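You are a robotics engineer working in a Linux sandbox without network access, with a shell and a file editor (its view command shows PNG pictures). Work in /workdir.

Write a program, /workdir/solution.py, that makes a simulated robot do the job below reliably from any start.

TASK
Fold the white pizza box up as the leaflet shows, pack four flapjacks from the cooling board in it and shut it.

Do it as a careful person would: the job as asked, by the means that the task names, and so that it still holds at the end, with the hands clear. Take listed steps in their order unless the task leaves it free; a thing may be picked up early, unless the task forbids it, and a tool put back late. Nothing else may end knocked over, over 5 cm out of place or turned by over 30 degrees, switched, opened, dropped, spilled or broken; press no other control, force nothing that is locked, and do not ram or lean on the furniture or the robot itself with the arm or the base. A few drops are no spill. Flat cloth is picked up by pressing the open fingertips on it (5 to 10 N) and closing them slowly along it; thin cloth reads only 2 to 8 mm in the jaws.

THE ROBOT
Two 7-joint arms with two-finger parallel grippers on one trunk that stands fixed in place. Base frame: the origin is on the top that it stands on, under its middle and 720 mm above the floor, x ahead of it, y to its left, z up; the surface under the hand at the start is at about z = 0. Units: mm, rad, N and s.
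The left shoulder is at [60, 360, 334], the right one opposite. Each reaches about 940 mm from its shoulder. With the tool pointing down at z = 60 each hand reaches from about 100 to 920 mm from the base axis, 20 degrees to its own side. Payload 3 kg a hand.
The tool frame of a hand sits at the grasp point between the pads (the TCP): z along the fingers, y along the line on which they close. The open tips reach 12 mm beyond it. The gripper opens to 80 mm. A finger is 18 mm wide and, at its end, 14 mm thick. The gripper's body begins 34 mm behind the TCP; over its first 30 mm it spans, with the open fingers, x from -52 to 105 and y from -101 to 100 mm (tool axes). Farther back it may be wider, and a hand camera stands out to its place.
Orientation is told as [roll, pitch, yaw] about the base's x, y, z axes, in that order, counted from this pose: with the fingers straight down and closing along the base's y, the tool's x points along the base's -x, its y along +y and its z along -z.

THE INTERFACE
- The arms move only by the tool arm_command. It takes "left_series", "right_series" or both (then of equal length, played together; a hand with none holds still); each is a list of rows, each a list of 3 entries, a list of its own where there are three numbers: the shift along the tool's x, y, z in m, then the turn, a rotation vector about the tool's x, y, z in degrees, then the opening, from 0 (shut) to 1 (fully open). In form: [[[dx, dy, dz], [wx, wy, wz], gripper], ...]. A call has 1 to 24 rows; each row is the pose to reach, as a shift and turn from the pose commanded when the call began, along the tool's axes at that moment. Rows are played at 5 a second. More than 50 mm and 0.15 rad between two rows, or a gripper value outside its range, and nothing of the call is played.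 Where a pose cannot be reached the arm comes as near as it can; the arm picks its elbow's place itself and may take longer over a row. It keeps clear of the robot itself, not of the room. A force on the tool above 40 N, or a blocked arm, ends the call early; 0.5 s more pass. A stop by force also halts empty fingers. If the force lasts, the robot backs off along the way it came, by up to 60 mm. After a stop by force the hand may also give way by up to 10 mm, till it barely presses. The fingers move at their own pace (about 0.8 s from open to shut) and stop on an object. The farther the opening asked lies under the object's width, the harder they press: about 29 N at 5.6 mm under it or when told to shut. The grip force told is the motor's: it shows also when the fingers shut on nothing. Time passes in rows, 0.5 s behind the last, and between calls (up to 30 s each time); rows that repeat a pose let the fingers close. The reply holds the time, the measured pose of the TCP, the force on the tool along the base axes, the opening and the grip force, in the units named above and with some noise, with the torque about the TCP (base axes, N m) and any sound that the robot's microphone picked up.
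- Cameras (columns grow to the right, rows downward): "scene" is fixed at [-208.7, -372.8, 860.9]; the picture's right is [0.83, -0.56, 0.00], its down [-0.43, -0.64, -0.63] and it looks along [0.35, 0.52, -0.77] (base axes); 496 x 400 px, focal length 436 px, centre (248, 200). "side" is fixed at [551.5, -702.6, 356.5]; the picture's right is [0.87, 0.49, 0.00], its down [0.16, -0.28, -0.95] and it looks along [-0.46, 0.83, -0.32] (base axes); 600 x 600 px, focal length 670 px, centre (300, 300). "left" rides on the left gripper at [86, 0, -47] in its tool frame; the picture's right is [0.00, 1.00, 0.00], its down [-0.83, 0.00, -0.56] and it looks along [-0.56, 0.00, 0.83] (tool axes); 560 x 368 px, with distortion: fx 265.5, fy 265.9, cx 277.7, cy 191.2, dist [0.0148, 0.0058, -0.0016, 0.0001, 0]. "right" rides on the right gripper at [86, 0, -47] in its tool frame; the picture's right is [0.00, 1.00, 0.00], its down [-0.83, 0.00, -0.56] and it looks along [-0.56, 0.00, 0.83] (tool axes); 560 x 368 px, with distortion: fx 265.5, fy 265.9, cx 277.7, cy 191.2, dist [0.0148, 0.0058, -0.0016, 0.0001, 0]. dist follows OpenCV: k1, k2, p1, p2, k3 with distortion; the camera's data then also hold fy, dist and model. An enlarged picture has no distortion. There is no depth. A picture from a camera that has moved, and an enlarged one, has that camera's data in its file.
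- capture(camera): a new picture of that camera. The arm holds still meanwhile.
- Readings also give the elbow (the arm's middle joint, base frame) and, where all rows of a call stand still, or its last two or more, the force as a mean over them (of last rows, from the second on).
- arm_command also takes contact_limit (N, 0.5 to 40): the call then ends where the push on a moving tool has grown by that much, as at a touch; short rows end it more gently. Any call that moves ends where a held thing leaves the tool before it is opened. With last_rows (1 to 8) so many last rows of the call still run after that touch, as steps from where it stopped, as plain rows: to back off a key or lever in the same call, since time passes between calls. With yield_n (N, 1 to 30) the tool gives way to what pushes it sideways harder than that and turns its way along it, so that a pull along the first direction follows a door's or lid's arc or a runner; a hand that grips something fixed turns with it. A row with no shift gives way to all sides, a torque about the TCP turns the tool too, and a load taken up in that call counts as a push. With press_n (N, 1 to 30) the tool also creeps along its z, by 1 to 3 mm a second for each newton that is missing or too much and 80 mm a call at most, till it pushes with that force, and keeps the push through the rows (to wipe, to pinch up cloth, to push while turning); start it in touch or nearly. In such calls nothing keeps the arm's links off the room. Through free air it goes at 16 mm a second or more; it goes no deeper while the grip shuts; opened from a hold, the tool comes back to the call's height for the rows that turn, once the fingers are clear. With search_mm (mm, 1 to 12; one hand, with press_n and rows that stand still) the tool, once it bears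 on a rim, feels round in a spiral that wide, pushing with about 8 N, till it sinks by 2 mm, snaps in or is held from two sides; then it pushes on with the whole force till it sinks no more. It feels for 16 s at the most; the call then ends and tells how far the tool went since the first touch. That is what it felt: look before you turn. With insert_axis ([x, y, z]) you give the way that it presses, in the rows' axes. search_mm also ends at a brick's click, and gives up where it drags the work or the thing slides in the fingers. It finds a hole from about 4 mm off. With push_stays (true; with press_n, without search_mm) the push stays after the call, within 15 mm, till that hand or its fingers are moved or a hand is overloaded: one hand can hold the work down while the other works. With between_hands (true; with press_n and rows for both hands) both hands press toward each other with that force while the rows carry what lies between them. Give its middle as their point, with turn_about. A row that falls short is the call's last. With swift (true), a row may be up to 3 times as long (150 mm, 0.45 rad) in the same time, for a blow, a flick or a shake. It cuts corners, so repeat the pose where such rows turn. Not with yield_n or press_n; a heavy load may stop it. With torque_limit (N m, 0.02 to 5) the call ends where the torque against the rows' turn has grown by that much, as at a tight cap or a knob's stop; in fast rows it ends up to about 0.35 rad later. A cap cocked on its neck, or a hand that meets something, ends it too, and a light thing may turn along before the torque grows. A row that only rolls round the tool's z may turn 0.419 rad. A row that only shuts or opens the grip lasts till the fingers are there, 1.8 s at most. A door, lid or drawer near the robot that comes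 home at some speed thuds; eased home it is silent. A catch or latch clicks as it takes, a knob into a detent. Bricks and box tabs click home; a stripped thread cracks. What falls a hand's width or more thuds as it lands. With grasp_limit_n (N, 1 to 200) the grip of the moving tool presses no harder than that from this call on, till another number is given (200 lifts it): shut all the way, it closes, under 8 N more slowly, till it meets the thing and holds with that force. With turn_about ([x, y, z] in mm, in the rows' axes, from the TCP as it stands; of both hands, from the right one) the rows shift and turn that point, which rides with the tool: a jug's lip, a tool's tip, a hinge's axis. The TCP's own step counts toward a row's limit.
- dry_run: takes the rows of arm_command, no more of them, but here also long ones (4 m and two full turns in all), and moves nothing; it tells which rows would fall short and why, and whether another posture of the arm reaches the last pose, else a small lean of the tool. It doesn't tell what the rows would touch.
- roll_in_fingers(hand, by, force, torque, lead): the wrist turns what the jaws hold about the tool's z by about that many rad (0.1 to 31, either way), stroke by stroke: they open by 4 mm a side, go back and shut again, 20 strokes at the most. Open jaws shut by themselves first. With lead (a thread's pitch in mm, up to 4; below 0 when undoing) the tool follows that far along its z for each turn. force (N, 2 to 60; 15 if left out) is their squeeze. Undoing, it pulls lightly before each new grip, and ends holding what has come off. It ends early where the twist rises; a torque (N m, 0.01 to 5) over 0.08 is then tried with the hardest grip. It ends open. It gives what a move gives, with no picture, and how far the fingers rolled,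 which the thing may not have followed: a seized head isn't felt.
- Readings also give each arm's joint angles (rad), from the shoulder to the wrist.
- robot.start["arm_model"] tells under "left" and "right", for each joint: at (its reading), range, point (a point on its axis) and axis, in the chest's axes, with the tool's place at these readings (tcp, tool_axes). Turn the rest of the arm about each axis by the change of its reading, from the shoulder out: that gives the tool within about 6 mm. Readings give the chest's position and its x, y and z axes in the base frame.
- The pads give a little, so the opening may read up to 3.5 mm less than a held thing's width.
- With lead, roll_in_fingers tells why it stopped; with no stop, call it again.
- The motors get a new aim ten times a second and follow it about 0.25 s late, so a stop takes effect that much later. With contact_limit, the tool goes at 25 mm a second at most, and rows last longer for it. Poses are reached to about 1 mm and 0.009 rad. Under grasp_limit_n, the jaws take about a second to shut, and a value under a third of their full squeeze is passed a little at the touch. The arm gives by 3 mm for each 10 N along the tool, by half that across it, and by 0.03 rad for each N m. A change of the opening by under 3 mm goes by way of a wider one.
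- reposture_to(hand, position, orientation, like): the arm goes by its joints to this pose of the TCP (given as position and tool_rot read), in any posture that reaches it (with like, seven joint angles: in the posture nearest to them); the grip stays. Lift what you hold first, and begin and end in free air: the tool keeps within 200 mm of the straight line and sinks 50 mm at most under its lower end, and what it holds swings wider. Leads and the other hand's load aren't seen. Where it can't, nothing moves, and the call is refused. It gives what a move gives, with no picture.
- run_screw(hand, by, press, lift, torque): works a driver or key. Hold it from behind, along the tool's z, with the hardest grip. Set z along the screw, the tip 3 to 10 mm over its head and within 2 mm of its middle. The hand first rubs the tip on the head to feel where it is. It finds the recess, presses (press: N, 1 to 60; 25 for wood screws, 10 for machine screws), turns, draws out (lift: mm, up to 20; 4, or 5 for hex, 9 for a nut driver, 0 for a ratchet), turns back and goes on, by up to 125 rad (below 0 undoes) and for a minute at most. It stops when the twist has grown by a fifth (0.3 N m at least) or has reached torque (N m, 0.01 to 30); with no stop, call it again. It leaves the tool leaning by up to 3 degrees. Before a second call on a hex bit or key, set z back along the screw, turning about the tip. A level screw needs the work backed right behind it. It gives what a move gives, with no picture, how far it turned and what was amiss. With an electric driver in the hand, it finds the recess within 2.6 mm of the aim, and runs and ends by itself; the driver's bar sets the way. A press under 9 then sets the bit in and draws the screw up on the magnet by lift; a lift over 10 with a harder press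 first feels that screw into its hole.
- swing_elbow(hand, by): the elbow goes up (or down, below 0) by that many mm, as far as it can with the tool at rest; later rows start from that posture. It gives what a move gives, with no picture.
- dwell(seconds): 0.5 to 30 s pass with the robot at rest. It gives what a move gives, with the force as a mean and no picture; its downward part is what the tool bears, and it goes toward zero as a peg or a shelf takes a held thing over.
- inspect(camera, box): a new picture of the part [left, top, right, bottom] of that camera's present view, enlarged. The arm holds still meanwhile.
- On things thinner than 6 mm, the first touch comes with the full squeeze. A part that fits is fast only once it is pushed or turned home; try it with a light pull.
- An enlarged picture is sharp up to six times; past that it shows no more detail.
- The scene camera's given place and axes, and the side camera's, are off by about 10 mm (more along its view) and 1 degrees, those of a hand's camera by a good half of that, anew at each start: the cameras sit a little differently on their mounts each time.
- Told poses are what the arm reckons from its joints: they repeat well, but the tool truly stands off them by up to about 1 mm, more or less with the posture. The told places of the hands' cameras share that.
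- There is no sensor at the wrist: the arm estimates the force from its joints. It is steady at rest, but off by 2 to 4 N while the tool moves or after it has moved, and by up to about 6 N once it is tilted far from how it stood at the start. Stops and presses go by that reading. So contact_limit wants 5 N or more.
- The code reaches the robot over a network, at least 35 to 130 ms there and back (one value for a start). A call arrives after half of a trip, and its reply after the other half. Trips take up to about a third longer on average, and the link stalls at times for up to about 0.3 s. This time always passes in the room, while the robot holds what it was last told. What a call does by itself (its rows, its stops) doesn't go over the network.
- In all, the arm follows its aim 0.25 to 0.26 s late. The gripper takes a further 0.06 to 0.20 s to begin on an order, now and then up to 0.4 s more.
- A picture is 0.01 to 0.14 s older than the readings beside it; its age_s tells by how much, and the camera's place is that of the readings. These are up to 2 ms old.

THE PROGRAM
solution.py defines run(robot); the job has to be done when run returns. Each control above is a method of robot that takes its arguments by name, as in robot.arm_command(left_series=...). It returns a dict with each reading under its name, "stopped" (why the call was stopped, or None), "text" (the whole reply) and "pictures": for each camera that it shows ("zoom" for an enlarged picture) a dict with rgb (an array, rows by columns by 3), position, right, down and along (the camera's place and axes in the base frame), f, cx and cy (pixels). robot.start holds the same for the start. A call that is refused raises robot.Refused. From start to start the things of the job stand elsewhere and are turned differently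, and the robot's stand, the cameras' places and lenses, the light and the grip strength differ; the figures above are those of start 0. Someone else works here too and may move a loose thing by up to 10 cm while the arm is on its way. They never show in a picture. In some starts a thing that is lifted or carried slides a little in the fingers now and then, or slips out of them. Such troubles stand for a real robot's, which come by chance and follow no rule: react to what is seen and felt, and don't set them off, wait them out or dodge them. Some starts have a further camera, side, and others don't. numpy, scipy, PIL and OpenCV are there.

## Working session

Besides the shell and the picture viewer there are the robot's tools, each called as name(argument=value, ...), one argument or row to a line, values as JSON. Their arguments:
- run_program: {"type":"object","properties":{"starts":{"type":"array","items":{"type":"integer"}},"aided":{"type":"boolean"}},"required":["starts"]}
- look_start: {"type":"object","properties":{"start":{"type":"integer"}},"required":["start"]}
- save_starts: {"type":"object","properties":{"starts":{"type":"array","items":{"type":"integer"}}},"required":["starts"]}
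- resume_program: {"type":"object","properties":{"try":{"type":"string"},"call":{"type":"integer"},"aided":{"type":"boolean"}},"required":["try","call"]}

Start 0 reads:
clock: 0.0
left_position: [393.5, 444.1, 266.5]
left_tool_rot: [0.002, 0.0, -0.002]
left_ft_force: [0.0, 0.0, 0.0]
left_torque: [0.0, 0.0, 0.0]
left_grip_width: 80.0
left_grip_force: 0.1
left_joint angles: [-0.309, -0.559, 0.066, 2.794, 0.042, 0.906, -0.281]
left_elbow: [-31.1, 324.9, 646.1]
right_position: [482.8, 43.6, 245.0]
right_tool_rot: [0.0, 0.0, 0.002]
right_ft_force: [0.0, 0.0, 0.0]
right_torque: [0.0, 0.0, 0.0]
right_grip_width: 80.0
right_grip_force: 0.1
right_joint angles: [0.689, 0.204, 0.077, 2.04, -0.019, 0.899, 0.773]
right_elbow: [168.0, -263.0, 627.0]
chest position: [-0.1, -0.1, 333.9]
chest axes: [[1.0, 0.0, 0.0], [0.0, 1.0, 0.0], [0.0, 0.0, 1.0]]
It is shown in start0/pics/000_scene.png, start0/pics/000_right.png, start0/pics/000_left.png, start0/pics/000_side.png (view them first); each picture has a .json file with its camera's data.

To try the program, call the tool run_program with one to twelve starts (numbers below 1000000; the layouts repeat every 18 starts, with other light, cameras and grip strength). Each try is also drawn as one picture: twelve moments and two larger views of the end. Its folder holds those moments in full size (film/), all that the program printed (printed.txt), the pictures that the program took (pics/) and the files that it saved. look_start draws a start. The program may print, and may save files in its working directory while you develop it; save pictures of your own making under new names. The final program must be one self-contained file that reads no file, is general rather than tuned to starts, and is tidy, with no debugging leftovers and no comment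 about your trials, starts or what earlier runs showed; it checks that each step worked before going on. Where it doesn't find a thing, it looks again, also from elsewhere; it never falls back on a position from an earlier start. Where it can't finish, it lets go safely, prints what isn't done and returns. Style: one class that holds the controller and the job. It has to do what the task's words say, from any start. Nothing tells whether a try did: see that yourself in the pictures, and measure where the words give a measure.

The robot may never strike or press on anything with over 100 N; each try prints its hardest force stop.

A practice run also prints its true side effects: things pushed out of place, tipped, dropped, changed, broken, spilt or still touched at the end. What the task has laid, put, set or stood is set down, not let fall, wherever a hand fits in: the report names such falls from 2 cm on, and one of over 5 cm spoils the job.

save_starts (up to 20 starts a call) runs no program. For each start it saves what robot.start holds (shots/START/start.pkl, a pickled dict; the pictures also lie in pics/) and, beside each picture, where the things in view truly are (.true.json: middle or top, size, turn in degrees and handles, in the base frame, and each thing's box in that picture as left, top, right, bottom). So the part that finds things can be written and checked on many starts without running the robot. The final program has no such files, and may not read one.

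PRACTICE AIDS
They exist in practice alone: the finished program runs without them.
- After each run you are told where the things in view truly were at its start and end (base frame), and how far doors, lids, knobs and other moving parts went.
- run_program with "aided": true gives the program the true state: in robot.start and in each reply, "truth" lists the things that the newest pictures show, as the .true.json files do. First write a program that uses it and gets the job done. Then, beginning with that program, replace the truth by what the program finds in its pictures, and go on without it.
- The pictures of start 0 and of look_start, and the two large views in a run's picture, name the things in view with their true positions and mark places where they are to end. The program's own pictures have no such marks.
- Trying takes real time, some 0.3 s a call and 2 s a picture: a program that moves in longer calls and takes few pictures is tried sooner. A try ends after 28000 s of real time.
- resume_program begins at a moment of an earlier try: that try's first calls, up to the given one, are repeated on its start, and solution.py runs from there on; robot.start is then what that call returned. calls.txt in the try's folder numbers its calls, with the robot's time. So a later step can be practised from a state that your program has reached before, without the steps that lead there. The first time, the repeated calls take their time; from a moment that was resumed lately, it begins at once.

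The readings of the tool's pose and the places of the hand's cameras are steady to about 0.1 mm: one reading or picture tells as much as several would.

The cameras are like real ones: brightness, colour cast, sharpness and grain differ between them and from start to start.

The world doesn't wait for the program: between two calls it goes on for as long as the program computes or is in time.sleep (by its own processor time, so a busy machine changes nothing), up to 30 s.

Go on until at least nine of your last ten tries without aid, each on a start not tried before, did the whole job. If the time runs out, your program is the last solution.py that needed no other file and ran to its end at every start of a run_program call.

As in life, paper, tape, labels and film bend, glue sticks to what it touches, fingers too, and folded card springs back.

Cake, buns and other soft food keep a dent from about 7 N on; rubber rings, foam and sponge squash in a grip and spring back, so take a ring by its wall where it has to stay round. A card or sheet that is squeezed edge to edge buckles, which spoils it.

```bash
cd /workdir && ls -laR . | head -50 && cat start0/pics/*.json; nproc; free -g; python3 -V
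```

```text
.:
total 16
drwxr-xr-x  4 agent agent 4096 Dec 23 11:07 .
drwxr-xr-x 22 root  root  4096 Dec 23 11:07 ..
drwxr-xr-x  2 agent agent 4096 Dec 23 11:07 pics
drwxr-xr-x  3 agent agent 4096 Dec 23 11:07 start0

./pics:
total 8
drwxr-xr-x 2 agent agent 4096 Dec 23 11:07 .
drwxr-xr-x 4 agent agent 4096 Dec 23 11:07 ..

./start0:
total 12
drwxr-xr-x 3 agent agent 4096 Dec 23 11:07 .
drwxr-xr-x 4 agent agent 4096 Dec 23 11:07 ..
drwxr-xr-x 2 agent agent 4096 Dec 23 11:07 pics

./start0/pics:
total 1348
drwxr-xr-x 2 agent agent   4096 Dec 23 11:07 .
drwxr-xr-x 3 agent agent   4096 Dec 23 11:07 ..
-rw-r--r-- 1 agent agent    269 Jan  1  1970 000_left.json
-rw-r--r-- 1 agent agent 305572 Jan  1  1970 000_left.png
-rw-r--r-- 1 agent agent    268 Jan  1  1970 000_right.json
-rw-r--r-- 1 agent agent 252173 Jan  1  1970 000_right.png
-rw-r--r-- 1 agent agent    195 Jan  1  1970 000_scene.json
-rw-r--r-- 1 agent agent 313779 Jan  1  1970 000_scene.png
-rw-r--r-- 1 agent agent    192 Jan  1  1970 000_side.json
-rw-r--r-- 1 agent agent 477739 Jan  1  1970 000_side.png
{"position": [307.2, 444.6, 313.0], "right": [0.0044, 1.0, 0.0018], "down": [0.827, -0.0046, 0.5621], "along": [0.5621, -0.0011, -0.827], "f": 265.5, "cx": 277.7, "cy": 191.2, "fy": 265.9, "dist": [0.0148, 0.0058, -0.0016, 0.0001, 0], "model": "radial", "age_s": 0.023}{"position": [397.2, 43.8, 292.6], "right": [0.0001, 1.0, -0.0009], "down": [0.827, 0.0003, 0.5622], "along": [0.5622, -0.0008, -0.827], "f": 265.5, "cx": 277.7, "cy": 191.2, "fy": 265.9, "dist": [0.0148, 0.0058, -0.0016, 0.0001, 0], "model": "radial", "age_s": 0.045}{"position": [-208.7, -372.8, 860.9], "right": [0.8298, -0.5581, 0.0], "down": [-0.4325, -0.643, -0.632], "along": [0.3527, 0.5245, -0.7749], "f": 435.8, "cx": 248.0, "cy": 200.0, "age_s":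 0.109}{"position": [551.5, -702.6, 356.5], "right": [0.8738, 0.4862, 0.0], "down": [0.1575, -0.2831, -0.9461], "along": [-0.46, 0.8267, -0.324], "f": 669.8, "cx": 300.0, "cy": 300.0, "age_s": 0.051}2
               total        used        free      shared  buff/cache   available
Mem:               3           0           3           0           0           3
Swap:              0           0           0
Python 3.13.15
```

View /workdir/start0/pics/000_scene.png

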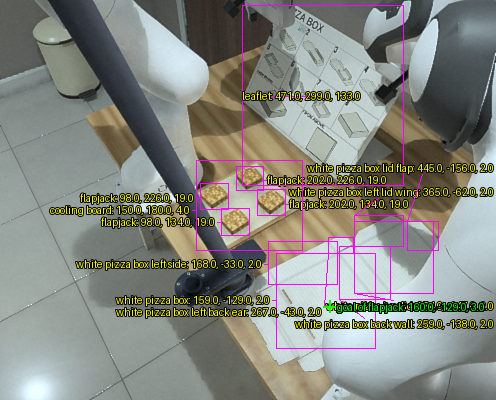

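View /workdir/start0/pics/000_right.png

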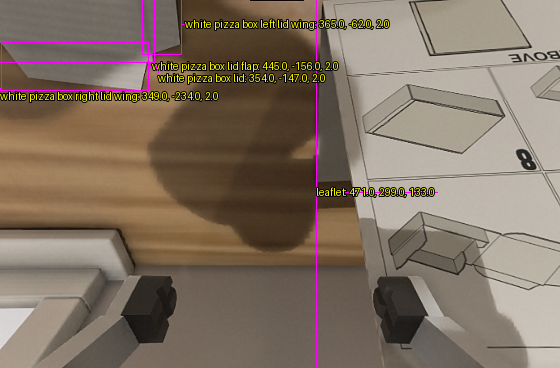

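View /workdir/start0/pics/000_left.png

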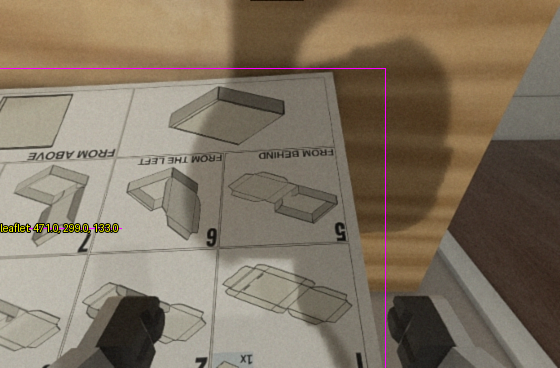

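View /workdir/start0/pics/000_side.png

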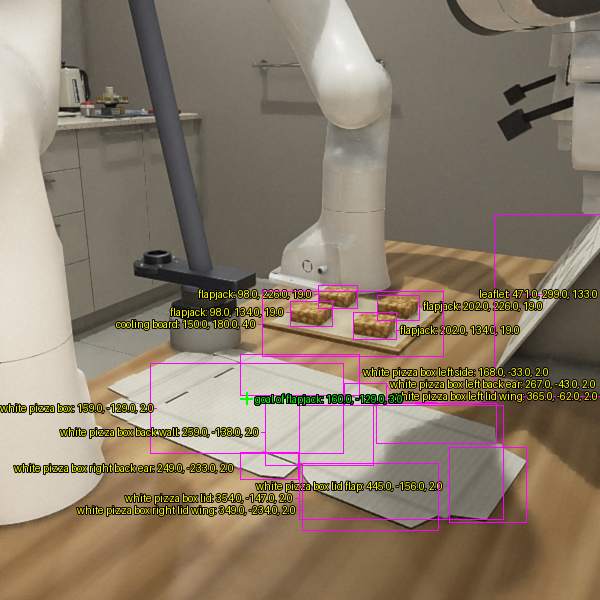

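save_starts(
  starts=[0,1,2,3,4,5,6,7,8,9,10,11,12,13,14,15,16,17],
)

```text
shots/0: start.pkl, pics/000_scene.true.json, pics/000_right.true.json, pics/000_left.true.json, pics/000_side.true.json
shots/1: start.pkl, pics/000_scene.true.json, pics/000_right.true.json, pics/000_left.true.json, pics/000_side.true.json
shots/2: start.pkl, pics/000_scene.true.json, pics/000_right.true.json, pics/000_left.true.json, pics/000_side.true.json
shots/3: start.pkl, pics/000_scene.true.json, pics/000_right.true.json, pics/000_left.true.json, pics/000_side.true.json
shots/4: start.pkl, pics/000_scene.true.json, pics/000_right.true.json, pics/000_left.true.json, pics/000_side.true.json
shots/5: start.pkl, pics/000_scene.true.json, pics/000_right.true.json, pics/000_left.true.json, pics/000_side.true.json
shots/6: start.pkl, pics/000_scene.true.json, pics/000_right.true.json, pics/000_left.true.json, pics/000_side.true.json
shots/7: start.pkl, pics/000_scene.true.json, pics/000_right.true.json, pics/000_left.true.json, pics/000_side.true.json
shots/8: start.pkl, pics/000_scene.true.json, pics/000_right.true.json, pics/000_left.true.json, pics/000_side.true.json
shots/9: start.pkl, pics/000_scene.true.json, pics/000_right.true.json, pics/000_left.true.json, pics/000_side.true.json
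shots/10: start.pkl, pics/000_scene.true.json, pics/000_right.true.json, pics/000_left.true.json, pics/000_side.true.json
shots/11: start.pkl, pics/000_scene.true.json, pics/000_right.true.json, pics/000_left.true.json, pics/000_side.true.json
shots/12: start.pkl, pics/000_scene.true.json, pics/000_right.true.json, pics/000_left.true.json, pics/000_side.true.json
shots/13: start.pkl, pics/000_scene.true.json, pics/000_right.true.json, pics/000_left.true.json, pics/000_side.true.json
shots/14: start.pkl, pics/000_scene.true.json, pics/000_right.true.json, pics/000_left.true.json, pics/000_side.true.json
shots/15: start.pkl, pics/000_scene.true.json, pics/000_right.true.json, pics/000_left.true.json, pics/000_side.true.json
shots/16: start.pkl, pics/000_scene.true.json, pics/000_right.true.json, pics/000_left.true.json, pics/000_side.true.json
shots/17: start.pkl, pics/000_scene.true.json, pics/000_right.true.json, pics/000_left.true.json, pics/000_side.true.json
```

```bash
cd /workdir && ls -R shots/0 && cat shots/0/pics/000_scene.true.json && python3 -c "
import pickle
d=pickle.load(open('shots/0/start.pkl','rb'))
for k,v in d.items():
    if k=='pictures':
        for c,p in v.items(): print(c,{a:(b if a!='rgb' else b.shape) for a,b in p.items()})
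    else: print(k,repr(v))
"; pip list 2>/dev/null
```

```text
shots/0:
pics
start.pkl

shots/0/pics:
000_left.json
000_left.png
000_left.true.json
000_right.json
000_right.png
000_right.true.json
000_scene.json
000_scene.png
000_scene.true.json
000_side.json
000_side.png
000_side.true.json
{"time_s": 0.0, "things": [{"name": "white pizza box", "centre": [159.0, -129.0, 2.0], "size": [153.0, 163.0, 3.0], "yaw": -95.0, "tilt": 0, "foot_top_z": [0.0, 3.0], "box": [276, 253, 375, 348]}, {"name": "flapjack", "centre": [98.0, 226.0, 19.0], "size": [46.0, 52.0, 21.0], "yaw": -84.0, "tilt": 0, "foot_top_z": [8.0, 29.0], "box": [200, 183, 228, 209]}, {"name": "white pizza box inside", "top": [160.0, -129.0, 3.0], "size": [126.0, 126.0], "yaw": -95.0}, {"name": "flapjack", "centre": [98.0, 134.0, 19.0], "size": [46.0, 52.0, 21.0], "yaw": -87.0, "tilt": 0, "foot_top_z": [8.0, 29.0], "box": [221, 208, 249, 235]}, {"name": "flapjack", "centre": [202.0, 134.0, 19.0], "size": [46.0, 52.0, 21.0], "yaw": -83.0, "tilt": 0, "foot_top_z": [8.0, 29.0], "box": [257, 189, 285, 215]}, {"name": "flapjack", "centre": [202.0, 226.0, 19.0], "size": [46.0, 52.0, 21.0], "yaw": -91.0, "tilt": 0, "foot_top_z": [8.0, 29.0], "box": [236, 166, 263, 190]}, {"name": "leaflet", "centre": [471.0, 299.0, 133.0], "size": [420.0, 193.0, 265.0], "yaw": -87.0, "tilt": 0, "foot_top_z": [0.0, 265.0], "box": [242, 5, 403, 185]}, {"name": "white pizza box left lid wing", "centre": [365.0, -62.0, 2.0], "handles": [[374.0, -55.0, 2.0]], "moves": "turns", "axis": [1.0, -0.1, 0.0], "pivot": [361.0, -76.0, 2.0], "now": 0.0, "shut_open": [90.0, 0.0], "box": [354, 215, 403, 246]}, {"name": "white pizza box lid flap", "centre": [445.0, -156.0, 2.0], "handles": [[452.0, -157.0, 2.0]], "moves": "turns", "axis": [-0.1, -1.0, 0.0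], "pivot": [430.0, -155.0, 2.0], "now": 0.0, "shut_open": [90.0, 0.0], "box": [407, 221, 438, 250]}, {"name": "white pizza box lid", "centre": [354.0, -147.0, 2.0], "moves": "turns", "axis": [-0.1, -1.0, 0.0], "pivot": [278.0, -140.0, 2.0], "now": 0.0, "shut_open": [90.0, 0.0], "box": [354, 221, 433, 293]}, {"name": "white pizza box left back ear", "centre": [267.0, -43.0, 2.0], "handles": [[282.0, -53.0, 2.0]], "moves": "turns", "axis": [-0.1, -1.0, 0.0], "pivot": [246.0, -40.0, 2.0], "now": 0.0, "shut_open": [90.0, 0.0], "box": [328, 237, 353, 253]}, {"name": "white pizza box back wall", "centre": [259.0, -138.0, 2.0], "moves": "turns", "axis": [-0.1, -1.0, 0.0], "pivot": [240.0, -136.0, 2.0], "now": -0.0, "shut_open": [90.0, 0.0], "box": [339, 246, 390, 299]}, {"name": "white pizza box right lid wing", "centre": [349.0, -234.0, 2.0], "handles": [[356.0, -242.0, 2.0]], "moves": "turns", "axis": [-1.0, 0.1, 0.0], "pivot": [347.0, -219.0, 2.0], "now": 0.0, "shut_open": [90.0, 0.0]}, {"name": "white pizza box left side", "centre": [168.0, -33.0, 2.0], "moves": "turns", "axis": [1.0, -0.1, 0.0], "pivot": [166.0, -53.0, 2.0], "now": 0.0, "shut_open": [90.0, 0.0], "box": [268, 241, 337, 284]}, {"name": "cooling board", "centre": [150.0, 180.0, 4.0], "size": [190.0, 220.0, 8.0], "yaw": -90.0, "tilt": 0, "foot_top_z": [0.0, 8.0], "box": [196, 160, 302, 250]}, {"name": "white pizza box right back ear", "centre": [249.0, -233.0, 2.0], "handles": [[265.0, -231.0, 2.0]], "moves": "turns", "axis": [-0.1, -1.0, 0.0], "pivot": [227.0, -232.0, 2.0], "now": 0.0, "shut_open": [90.0, 0.0]}]}stopped None
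text 'clock: 0.0\nleft_position: [393.5, 444.1, 266.5]\nleft_tool_rot: [0.002, 0.0, -0.002]\nleft_ft_force: [0.0, 0.0, 0.0]\nleft_torque: [0.0, 0.0, 0.0]\nleft_grip_width: 80.0\nleft_grip_force: 0.1\nleft_joint angles: [-0.309, -0.559, 0.066, 2.794, 0.042, 0.906, -0.281]\nleft_elbow: [-31.1, 324.9, 646.1]\nright_position: [482.8, 43.6, 245.0]\nright_tool_rot: [0.0, 0.0, 0.002]\nright_ft_force: [0.0, 0.0, 0.0]\nright_torque: [0.0, 0.0, 0.0]\nright_grip_width: 80.0\nright_grip_force: 0.1\nright_joint angles: [0.689, 0.204, 0.077, 2.04, -0.019, 0.899, 0.773]\nright_elbow: [168.0, -263.0, 627.0]\nchest position: [-0.1, -0.1, 333.9]\nchest axes: [[1.0, 0.0, 0.0], [0.0, 1.0, 0.0], [0.0, 0.0, 1.0]]'
clock 0.0
left_position [393.5, 444.1, 266.5]
left_tool_rot [0.002, 0.0, -0.002]
left_ft_force [0.0, 0.0, 0.0]
left_torque [0.0, 0.0, 0.0]
left_grip_width 80.0
left_grip_force 0.1
left_joint angles [-0.309, -0.559, 0.066, 2.794, 0.042, 0.906, -0.281]
left_elbow [-31.1, 324.9, 646.1]
right_position [482.8, 43.6, 245.0]
right_tool_rot [0.0, 0.0, 0.002]
right_ft_force [0.0, 0.0, 0.0]
right_torque [0.0, 0.0, 0.0]
right_grip_width 80.0
right_grip_force 0.1
right_joint angles [0.689, 0.204, 0.077, 2.04, -0.019, 0.899, 0.773]
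right_elbow [168.0, -263.0, 627.0]
chest position [-0.1, -0.1, 333.9]
chest axes [[1.0, 0.0, 0.0], [0.0, 1.0, 0.0], [0.0, 0.0, 1.0]]
scene {'position': array([-208.7, -372.8,  860.9]), 'right': array([ 0.8298, -0.5581,  0.    ]), 'down': array([-0.4325, -0.643 , -0.632 ]), 'along': array([ 0.3527,  0.5245, -0.7749]), 'f': 435.8, 'cx': 248.0, 'cy': 200.0, 'age_s': 0.109, 'rgb': (400, 496, 3)}
right {'position': array([397.2,  43.8, 292.6]), 'right': array([ 1.e-04,  1.e+00, -9.e-04]), 'down': array([8.270e-01, 3.000e-04, 5.622e-01]), 'along': array([ 5.622e-01, -8.000e-04, -8.270e-01]), 'f': 265.5, 'cx': 277.7, 'cy': 191.2, 'fy': 265.9, 'dist': array([ 0.0148,  0.0058, -0.0016,  0.0001,  0.    ]), 'model': 'radial', 'age_s': 0.045, 'rgb': (368, 560, 3)}
left {'position': array([307.2, 444.6, 313. ]), 'right': array([0.0044, 1.    , 0.0018]), 'down': array([ 0.827 , -0.0046,  0.5621]), 'along': array([ 0.5621, -0.0011, -0.827 ]), 'f': 265.5, 'cx': 277.7, 'cy': 191.2, 'fy': 265.9, 'dist': array([ 0.0148,  0.0058, -0.0016,  0.0001,  0.    ]), 'model': 'radial', 'age_s': 0.023, 'rgb': (368, 560, 3)}
side {'position': array([ 551.5, -702.6,  356.5]), 'right': array([0.8738, 0.4862, 0.    ]), 'down': array([ 0.1575, -0.2831, -0.9461]), 'along': array([-0.46  ,  0.8267, -0.324 ]), 'f': 669.8, 'cx': 300.0, 'cy': 300.0, 'age_s': 0.051, 'rgb': (600, 600, 3)}
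arm_model {'left': {'at': [-0.30875, -0.55798, 0.06597, 2.79392, 0.04136, 0.90495, -0.28065], 'range': [[-2.86234, 2.86234], [-1.72788, 1.72788], [-2.86234, 2.86234], [0.10472, 3.03687], [-2.86234, 2.86234], [-0.57596, 3.12414], [-3.64774, 2.07694]], 'point': [[60.0, 360.0, 0.0], [60.0, 360.0, 0.0], [-99.4, 309.2, 268.1], [-31.2, 325.2, 311.7], [309.0, 419.2, 139.4], [309.0, 419.2, 139.4], [393.5, 443.7, 32.4]], 'axis': [[0.0, 0.0, -1.0], [-0.3038, 0.9527, 0.0], [0.5045, 0.1609, -0.8483], [-0.2498, 0.9677, 0.035], [-0.7559, -0.2175, 0.6175], [-0.2746, 0.9616, 0.0025], [0.0005, -0.0025, 1.0]], 'slides': [False, False, False, False, False, False, False], 'tcp': [393.5, 443.9, -67.6], 'tool_axes': [[-1.0, 0.0025, 0.0005], [0.0025, 1.0, 0.0025], [-0.0005, 0.0025, -1.0]]}, 'right': {'at': [0.68871, 0.2042, 0.07627, 2.03977, -0.01937, 0.89867, 0.77353], 'range': [[-2.86234, 2.86234], [-1.72788, 1.72788], [-2.86234, 2.86234], [0.10472, 3.03687], [-2.86234, 2.86234], [-0.57596, 3.12414], [-3.64774, 2.07694]], 'point': [[60.0, -360.0, 0.0], [60.0, -360.0, 0.0], [109.5, -319.3, 309.5], [167.7, -263.2, 292.8], [420.0, -18.1, 118.1], [420.0, -18.1, 118.1], [482.7, 43.5, 11.0]], 'axis': [[0.0, 0.0, 1.0], [-0.6356, 0.772, 0.0], [0.1566, 0.1289, 0.9792], [-0.6913, 0.7224, 0.0154], [0.5584, 0.5477, -0.623], [-0.7, 0.7141, 0.0003], [-0.0006, -0.0001, -1.0]], 'slides': [False, False, False, False, False, False, False], 'tcp': [482.7, 43.5, -89.0], 'tool_axes': [[-1.0, -0.0019, 0.0006], [-0.0019, 1.0, -0.0001], [-0.0006, -0.0001, -1.0]]}}
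```

```bash
cd /workdir && cat > tools_truth.py <<'E'
import json,glob,pickle,sys
def truth(s):
    T={}; fl=[]
    for f in glob.glob(f'shots/{s}/pics/*.true.json'):
        for t in json.load(open(f))['things']:
            if t['name']=='flapjack':
                if not any(abs(t['centre'][0]-u['centre'][0])+abs(t['centre'][1]-u['centre'][1])<3 for u in fl): fl.append(t)
            else: T[t['name']]=t
    return T,fl
if __name__=='__main__':
  for s in range(18):
    T,fl=truth(s)
    d=pickle.load(open(f'shots/{s}/start.pkl','rb'))
    print(s,list(d['pictures']),d['left_position'],d['right_position'],d['chest position'], d['arm_model']['left']['point'][0])
    for n in T:
        if 'size' in T[n]: print('   ',n,T[n].get('centre',T[n].get('top')),T[n]['size'],T[n]['yaw'])
    print('   ',[(f['centre'],f['size'],f['yaw']) for f in fl])
    print('   ',[n[16:] for n in T if 'size' not in T[n]])
E
python3 tools_truth.py
python3 -c "
from PIL import Image
for cam,sz in (('scene',(496,400)),('side',(480,480))):
  for k in range(2):
    im=Image.new('RGB',(sz[0]*3,sz[1]*3))
    for i in range(9):
        im.paste(Image.open(f'shots/{k*9+i}/pics/000_{cam}.png').resize(sz),(i%3*sz[0],i//3*sz[1]))
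    im.save(f'/tmp/{cam}{k}.png')
"
```

```text
0 ['scene', 'right', 'left', 'side'] [393.5, 444.1, 266.5] [482.8, 43.6, 245.0] [-0.1, -0.1, 333.9] [60.0, 360.0, 0.0]
    white pizza box [159.0, -129.0, 2.0] [153.0, 163.0, 3.0] -95.0
    white pizza box inside [160.0, -129.0, 3.0] [126.0, 126.0] -95.0
    leaflet [471.0, 299.0, 133.0] [420.0, 193.0, 265.0] -87.0
    cooling board [150.0, 180.0, 4.0] [190.0, 220.0, 8.0] -90.0
    [([98.0, 226.0, 19.0], [46.0, 52.0, 21.0], -84.0), ([98.0, 134.0, 19.0], [46.0, 52.0, 21.0], -87.0), ([202.0, 134.0, 19.0], [46.0, 52.0, 21.0], -83.0), ([202.0, 226.0, 19.0], [46.0, 52.0, 21.0], -91.0)]
    ['left lid wing', 'lid flap', 'lid', 'left back ear', 'back wall', 'right lid wing', 'left side', 'right back ear']
1 ['scene', 'right', 'left', 'side'] [451.5, 530.8, 342.2] [629.5, 6.3, 285.8] [0.2, 0.0, 334.0] [60.0, 360.0, 0.0]
    white pizza box [170.0, -124.0, 2.0] [153.0, 163.0, 3.0] -86.0
    white pizza box inside [172.0, -124.0, 3.0] [126.0, 126.0] -86.0
    leaflet [451.0, 296.0, 133.0] [420.0, 193.0, 265.0] -85.0
    [([98.0, 134.0, 19.0], [46.0, 52.0, 21.0], -87.0), ([202.0, 134.0, 19.0], [46.0, 52.0, 21.0], -83.0), ([202.0, 226.0, 19.0], [46.0, 52.0, 21.0], -91.0), ([98.0, 226.0, 19.0], [46.0, 52.0, 21.0], -84.0)]
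    ['', 'lid flap', 'left lid wing', 'lid', 'right lid wing']
2 ['scene', 'right', 'left', 'side'] [359.6, 499.4, 342.6] [636.6, -12.8, 315.0] [0.1, 0.1, 333.9] [60.0, 360.0, 0.0]
    white pizza box [170.0, -125.0, 2.0] [153.0, 163.0, 3.0] -99.0
    white pizza box inside [171.0, -126.0, 3.0] [126.0, 126.0] -99.0
    leaflet [452.0, 299.0, 133.0] [420.0, 193.0, 265.0] -88.0
    [([202.0, 226.0, 19.0], [46.0, 52.0, 21.0], -91.0), ([98.0, 226.0, 19.0], [46.0, 52.0, 21.0], -84.0), ([202.0, 134.0, 19.0], [46.0, 52.0, 21.0], -83.0), ([98.0, 134.0, 19.0], [46.0, 52.0, 21.0], -87.0)]
    ['lid flap', 'left lid wing', 'lid']
3 ['scene', 'right', 'left', 'side'] [432.0, 514.2, 280.5] [555.0, 74.7, 329.7] [0.1, 0.0, 334.0] [60.0, 360.0, 0.0]
    white pizza box [136.0, -126.0, 2.0] [153.0, 163.0, 3.0] -88.0
    white pizza box inside [137.0, -126.0, 3.0] [126.0, 126.0] -88.0
    leaflet [400.0, 313.0, 133.0] [420.0, 193.0, 265.0] -87.0
    [([48.0, 226.0, 19.0], [46.0, 52.0, 21.0], -84.0), ([152.0, 134.0, 19.0], [46.0, 52.0, 21.0], -83.0), ([48.0, 134.0, 19.0], [46.0, 52.0, 21.0], -87.0), ([152.0, 226.0, 19.0], [46.0, 52.0, 21.0], -91.0)]
    ['lid flap', 'left lid wing', 'lid']
4 ['scene', 'right', 'left', 'side'] [448.3, 421.3, 335.2] [661.9, -128.8, 240.2] [-0.1, 0.0, 333.9] [60.0, 360.0, 0.0]
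    white pizza box [168.0, -124.0, 2.0] [153.0, 163.0, 3.0] -92.0
    white pizza box inside [170.0, -124.0, 3.0] [126.0, 126.0] -92.0
    leaflet [447.0, 292.0, 133.0] [420.0, 193.0, 265.0] -91.0
    [([202.0, 226.0, 19.0], [46.0, 52.0, 21.0], -91.0), ([98.0, 226.0, 19.0], [46.0, 52.0, 21.0], -84.0), ([98.0, 134.0, 19.0], [46.0, 52.0, 21.0], -87.0), ([202.0, 134.0, 19.0], [46.0, 52.0, 21.0], -83.0)]
    ['lid flap', 'lid', 'left lid wing', 'right lid wing']
5 ['scene', 'right', 'left', 'side'] [484.2, 391.2, 303.4] [530.6, -26.0, 240.6] [-0.0, -0.1, 334.1] [60.0, 360.0, 0.0]
    white pizza box [179.0, -124.0, 2.0] [153.0, 163.0, 3.0] -95.0
    white pizza box inside [181.0, -124.0, 3.0] [126.0, 126.0] -95.0
    leaflet [469.0, 302.0, 133.0] [420.0, 193.0, 265.0] -81.0
    [([202.0, 226.0, 19.0], [46.0, 52.0, 21.0], -91.0), ([98.0, 226.0, 19.0], [46.0, 52.0, 21.0], -84.0), ([202.0, 134.0, 19.0], [46.0, 52.0, 21.0], -83.0), ([98.0, 134.0, 19.0], [46.0, 52.0, 21.0], -87.0)]
    ['lid flap', 'left lid wing', 'lid', '', 'left back ear', 'right lid wing', 'back wall', 'right back ear', 'left side']
6 ['scene', 'right', 'left', 'side'] [399.6, 423.8, 281.1] [532.3, 78.6, 253.6] [-0.1, -0.1, 334.0] [60.0, 360.0, 0.0]
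    white pizza box [168.0, -112.0, 2.0] [153.0, 163.0, 3.0] -92.0
    white pizza box inside [170.0, -112.0, 3.0] [126.0, 126.0] -92.0
    leaflet [468.0, 292.0, 133.0] [420.0, 193.0, 265.0] -98.0
    cooling board [150.0, 180.0, 4.0] [190.0, 220.0, 8.0] -90.0
    [([98.0, 226.0, 19.0], [46.0, 52.0, 21.0], -84.0), ([202.0, 134.0, 19.0], [46.0, 52.0, 21.0], -83.0), ([202.0, 226.0, 19.0], [46.0, 52.0, 21.0], -91.0), ([98.0, 134.0, 19.0], [46.0, 52.0, 21.0], -87.0)]
    ['left lid wing', 'lid flap', 'lid', 'left back ear', '', 'back wall', 'right lid wing']
7 ['scene', 'right', 'left', 'side'] [478.0, 472.1, 295.9] [405.8, 58.5, 238.3] [-0.1, -0.0, 333.9] [60.0, 360.0, 0.0]
    white pizza box [180.0, -126.0, 2.0] [153.0, 163.0, 3.0] -82.0
    white pizza box inside [182.0, -126.0, 3.0] [126.0, 126.0] -82.0
    leaflet [441.0, 305.0, 133.0] [420.0, 193.0, 265.0] -93.0
    cooling board [150.0, 180.0, 4.0] [190.0, 220.0, 8.0] -90.0
    [([98.0, 226.0, 19.0], [46.0, 52.0, 21.0], -84.0), ([202.0, 226.0, 19.0], [46.0, 52.0, 21.0], -91.0), ([202.0, 134.0, 19.0], [46.0, 52.0, 21.0], -83.0), ([98.0, 134.0, 19.0], [46.0, 52.0, 21.0], -87.0)]
    ['left lid wing', 'lid flap', 'left back ear', 'lid', 'back wall', 'right lid wing', 'left side', 'right back ear']
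8 ['scene', 'right', 'left', 'side'] [451.8, 497.1, 243.9] [556.9, 57.2, 305.1] [0.1, 0.0, 334.1] [60.0, 360.0, 0.0]
    white pizza box [158.0, -114.0, 2.0] [153.0, 163.0, 3.0] -93.0
    white pizza box inside [159.0, -114.0, 3.0] [126.0, 126.0] -93.0
    leaflet [430.0, 280.0, 133.0] [420.0, 193.0, 265.0] -90.0
    [([202.0, 226.0, 19.0], [46.0, 52.0, 21.0], -91.0), ([98.0, 226.0, 19.0], [46.0, 52.0, 21.0], -84.0), ([202.0, 134.0, 19.0], [46.0, 52.0, 21.0], -83.0), ([98.0, 134.0, 19.0], [46.0, 52.0, 21.0], -87.0)]
    ['lid flap', 'left lid wing', 'lid', 'left back ear']
9 ['scene', 'right', 'left', 'side'] [469.8, 489.1, 326.9] [619.4, -44.2, 338.3] [-0.0, 0.1, 334.1] [60.0, 360.0, 0.0]
    white pizza box [188.0, -116.0, 2.0] [153.0, 163.0, 3.0] -91.0
    white pizza box inside [190.0, -116.0, 3.0] [126.0, 126.0] -91.0
    leaflet [460.0, 300.0, 133.0] [420.0, 193.0, 265.0] -95.0
    [([98.0, 226.0, 19.0], [46.0, 52.0, 21.0], -84.0), ([202.0, 226.0, 19.0], [46.0, 52.0, 21.0], -91.0), ([202.0, 134.0, 19.0], [46.0, 52.0, 21.0], -83.0), ([98.0, 134.0, 19.0], [46.0, 52.0, 21.0], -87.0)]
    ['', 'lid flap', 'left lid wing', 'lid', 'right lid wing']
10 ['scene', 'right', 'left', 'side'] [435.2, 435.0, 342.8] [580.8, 89.4, 325.7] [-0.0, 0.1, 333.9] [60.0, 360.0, 0.0]
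    white pizza box [159.0, -128.0, 2.0] [153.0, 163.0, 3.0] -92.0
    white pizza box inside [160.0, -128.0, 3.0] [126.0, 126.0] -92.0
    leaflet [459.0, 318.0, 133.0] [420.0, 193.0, 265.0] -96.0
    [([98.0, 134.0, 19.0], [46.0, 52.0, 21.0], -87.0), ([202.0, 134.0, 19.0], [46.0, 52.0, 21.0], -83.0), ([202.0, 226.0, 19.0], [46.0, 52.0, 21.0], -91.0), ([98.0, 226.0, 19.0], [46.0, 52.0, 21.0], -84.0)]
    ['left lid wing', 'lid flap']
11 ['scene', 'right', 'left', 'side'] [497.2, 450.9, 323.5] [576.5, 2.9, 316.3] [-0.0, 0.1, 334.1] [60.0, 360.0, 0.0]
    white pizza box [201.0, -111.0, 2.0] [153.0, 163.0, 3.0] -90.0
    white pizza box inside [203.0, -111.0, 3.0] [126.0, 126.0] -90.0
    leaflet [453.0, 307.0, 133.0] [420.0, 193.0, 265.0] -91.0
    [([202.0, 226.0, 19.0], [46.0, 52.0, 21.0], -91.0), ([98.0, 226.0, 19.0], [46.0, 52.0, 21.0], -84.0), ([202.0, 134.0, 19.0], [46.0, 52.0, 21.0], -83.0), ([98.0, 134.0, 19.0], [46.0, 52.0, 21.0], -87.0)]
    ['lid flap', 'left lid wing', 'lid', 'right lid wing', 'left back ear', 'back wall']
12 ['scene', 'right', 'left', 'side'] [484.2, 465.5, 287.0] [578.5, 64.6, 252.0] [-0.2, -0.0, 334.1] [60.0, 360.0, 0.0]
    white pizza box [166.0, -126.0, 2.0] [153.0, 163.0, 3.0] -92.0
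    white pizza box inside [168.0, -126.0, 3.0] [126.0, 126.0] -92.0
    leaflet [460.0, 295.0, 133.0] [420.0, 193.0, 265.0] -98.0
    [([202.0, 134.0, 19.0], [46.0, 52.0, 21.0], -83.0), ([98.0, 134.0, 19.0], [46.0, 52.0, 21.0], -87.0), ([202.0, 226.0, 19.0], [46.0, 52.0, 21.0], -91.0), ([98.0, 226.0, 19.0], [46.0, 52.0, 21.0], -84.0)]
    ['', 'lid flap', 'left lid wing', 'lid', 'left back ear', 'right lid wing', 'back wall']
13 ['scene', 'right', 'left', 'side'] [470.0, 479.3, 315.4] [632.3, 57.0, 243.2] [0.0, 0.2, 334.1] [60.0, 360.0, 0.0]
    white pizza box [158.0, -113.0, 2.0] [153.0, 163.0, 3.0] -88.0
    white pizza box inside [160.0, -113.0, 3.0] [126.0, 126.0] -88.0
    leaflet [458.0, 313.0, 133.0] [420.0, 193.0, 265.0] -95.0
    [([202.0, 134.0, 19.0], [46.0, 52.0, 21.0], -83.0), ([98.0, 134.0, 19.0], [46.0, 52.0, 21.0], -87.0), ([98.0, 226.0, 19.0], [46.0, 52.0, 21.0], -84.0), ([202.0, 226.0, 19.0], [46.0, 52.0, 21.0], -91.0)]
    ['lid flap', 'left lid wing', 'lid', 'right lid wing']
14 ['scene', 'right', 'left', 'side'] [531.0, 411.8, 273.0] [648.7, -30.6, 308.3] [-0.0, 0.0, 334.1] [60.0, 360.0, 0.0]
    white pizza box [148.0, -130.0, 2.0] [153.0, 163.0, 3.0] -84.0
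    white pizza box inside [150.0, -129.0, 3.0] [126.0, 126.0] -84.0
    leaflet [466.0, 284.0, 133.0] [420.0, 193.0, 265.0] -88.0
    [([98.0, 226.0, 19.0], [46.0, 52.0, 21.0], -84.0), ([202.0, 134.0, 19.0], [46.0, 52.0, 21.0], -83.0), ([98.0, 134.0, 19.0], [46.0, 52.0, 21.0], -87.0), ([202.0, 226.0, 19.0], [46.0, 52.0, 21.0], -91.0)]
    ['lid flap', 'left lid wing', 'lid']
15 ['scene', 'right', 'left', 'side'] [422.1, 521.8, 340.4] [513.7, -22.2, 334.1] [-0.0, -0.2, 333.9] [60.0, 360.0, 0.0]
    white pizza box [169.0, -132.0, 2.0] [153.0, 163.0, 3.0] -86.0
    white pizza box inside [170.0, -132.0, 3.0] [126.0, 126.0] -86.0
    leaflet [434.0, 290.0, 133.0] [420.0, 193.0, 265.0] -89.0
    [([202.0, 226.0, 19.0], [46.0, 52.0, 21.0], -91.0), ([98.0, 135.0, 19.0], [46.0, 52.0, 21.0], -87.0), ([202.0, 134.0, 19.0], [46.0, 52.0, 21.0], -83.0), ([98.0, 227.0, 19.0], [46.0, 52.0, 21.0], -84.0)]
    ['', 'lid flap', 'left lid wing', 'lid', 'right lid wing', 'left back ear', 'back wall']
16 ['scene', 'right', 'left', 'side'] [403.1, 402.7, 342.4] [596.6, -35.4, 300.5] [-0.2, 0.0, 333.8] [60.0, 360.0, 0.0]
    white pizza box [134.0, -128.0, 2.0] [153.0, 163.0, 3.0] -88.0
    white pizza box inside [136.0, -128.0, 3.0] [126.0, 126.0] -88.0
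    leaflet [429.0, 296.0, 133.0] [420.0, 193.0, 265.0] -81.0
    [([48.0, 134.0, 19.0], [46.0, 52.0, 21.0], -87.0), ([48.0, 226.0, 19.0], [46.0, 52.0, 21.0], -84.0), ([152.0, 226.0, 19.0], [46.0, 52.0, 21.0], -91.0), ([152.0, 134.0, 19.0], [46.0, 52.0, 21.0], -83.0)]
    ['', 'lid flap', 'left lid wing', 'lid', 'right lid wing']
17 ['scene', 'right', 'left', 'side'] [494.2, 312.6, 285.2] [602.1, -150.7, 254.5] [0.1, 0.0, 334.1] [60.0, 360.0, 0.0]
    white pizza box [223.0, -135.0, 2.0] [153.0, 163.0, 3.0] -89.0
    white pizza box inside [225.0, -135.0, 3.0] [126.0, 126.0] -89.0
    leaflet [457.0, 317.0, 133.0] [420.0, 193.0, 265.0] -97.0
    [([202.0, 134.0, 19.0], [46.0, 52.0, 21.0], -83.0), ([98.0, 134.0, 19.0], [46.0, 52.0, 21.0], -87.0), ([98.0, 226.0, 19.0], [46.0, 52.0, 21.0], -84.0), ([202.0, 226.0, 19.0], [46.0, 52.0, 21.0], -91.0)]
    ['lid flap', 'lid', 'right lid wing', 'left lid wing', 'back wall', 'right back ear', 'left back ear']
```

View /tmp/scene0.png

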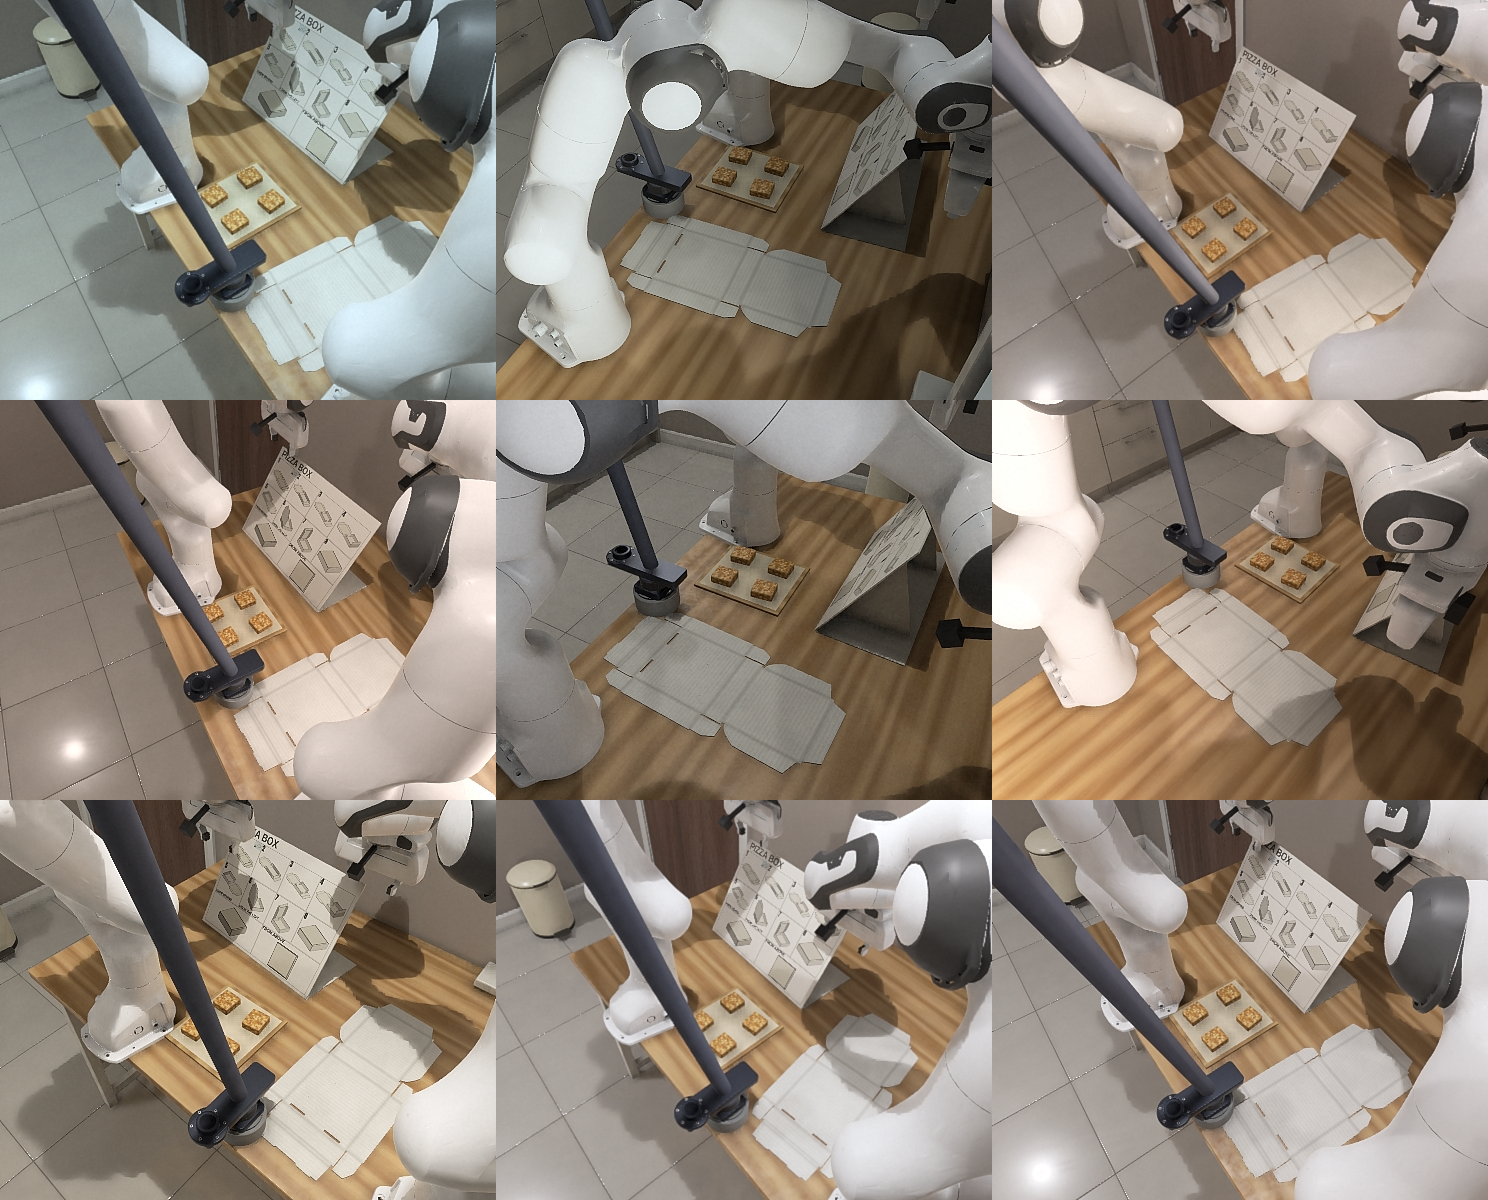

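View /tmp/side0.png

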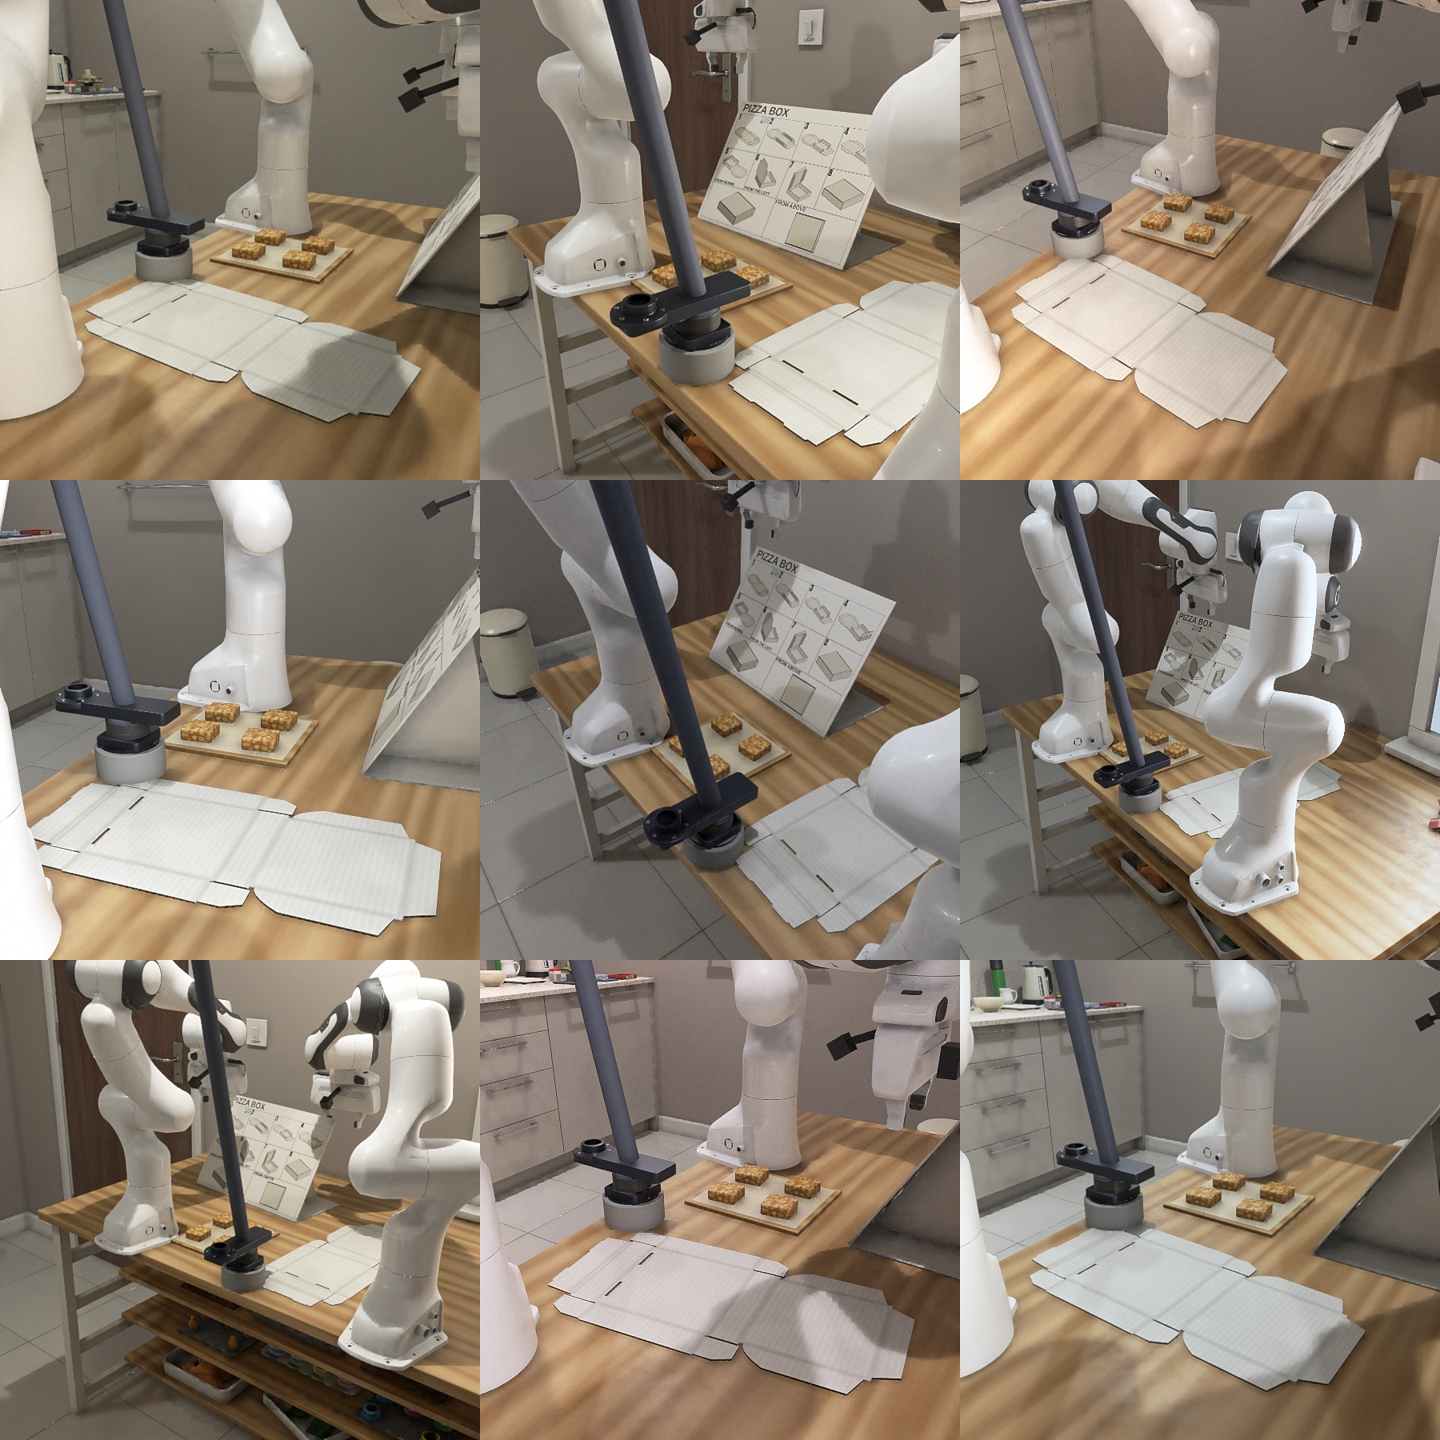

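```bash
cd /workdir && mkdir -p dev && cat > dev/base.py <<'E'
import numpy as np, cv2, pickle
from scipy.spatial.transform import Rotation as Rot, Slerp
R0=np.diag([-1.,1.,-1.])
def rpy2R(r): return Rot.from_euler('xyz',r).as_matrix()@R0
def R2rpy(R): return Rot.from_matrix(R@R0).as_euler('xyz')
def Rz(a): return Rot.from_euler('z',a,degrees=True).as_matrix()
def Ry(a): return Rot.from_euler('y',a,degrees=True).as_matrix()
def Rx(a): return Rot.from_euler('x',a,degrees=True).as_matrix()
class B:
    def __init__(s,robot):
        s.r=robot; s.last=robot.start; s.cmd={}; s.g={}
        for h in ('left','right'):
            s.sync(h); s.g[h]=min(1,max(0,s.last[h+'_grip_width']/80))
    def pose(s,h): return np.array(s.last[h+'_position'],float),rpy2R(s.last[h+'_tool_rot'])
    def sync(s,h): s.cmd[h]=s.pose(h)
    def move(s,h,p=None,R=None,g=None,step=40,rstep=0.13,**kw):
        p0,Ra=s.cmd[h]
        p=p0 if p is None else np.array(p,float); R=Ra if R is None else R
        if g is not None: s.g[h]=g
        rv=Rot.from_matrix(Ra.T@R).as_rotvec()
        n=max(1,int(np.ceil(max(np.linalg.norm(p-p0)/step,np.linalg.norm(rv)/rstep))))
        P=[(p0+(p-p0)*k/n,Ra@Rot.from_rotvec(rv*k/n).as_matrix()) for k in range(1,n+1)]
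        return s.play(h,P,**kw)
    def play(s,h,P,**kw):
        for i in range(0,len(P),24):
            p0,Ra=s.cmd[h]
            rows=[[(Ra.T@(p-p0)/1000).tolist(),np.degrees(Rot.from_matrix(Ra.T@R).as_rotvec()).tolist(),s.g[h]] for p,R in P[i:i+24]]
            s.last=s.r.arm_command(**{h+'_series':rows},**kw)
            s.cmd[h]=P[i:i+24][-1]
            print(s.last['text']); print('cmd',s.cmd[h][0], list(s.last['pictures']))
            if s.last['stopped']:
                s.sync(h); break
        return s.last
E
cat dev/base.py > solution.py; cat >> solution.py <<'E'
def run(robot):
    b=B(robot)
    print(robot.start.get('truth'))
    for box in ([270,110,510,350],[290,130,400,240],[380,130,490,240],[280,180,390,290],[370,190,490,310]):
        r=robot.inspect(camera='side',box=box); print(r['text'])
    b.move('right',[330,-130,300],Ry(20)@R0)
    r=robot.capture(camera='right'); print(r.get('truth'))
    b.move('right',[220,-130,200],Ry(30)@R0)
    r=robot.capture(camera='right'); print(r.get('truth'))
    b.move('right',[380,-130,200],Ry(30)@R0)
    r=robot.capture(camera='right'); print(r.get('truth'))
E
```

```text
(no output)
```

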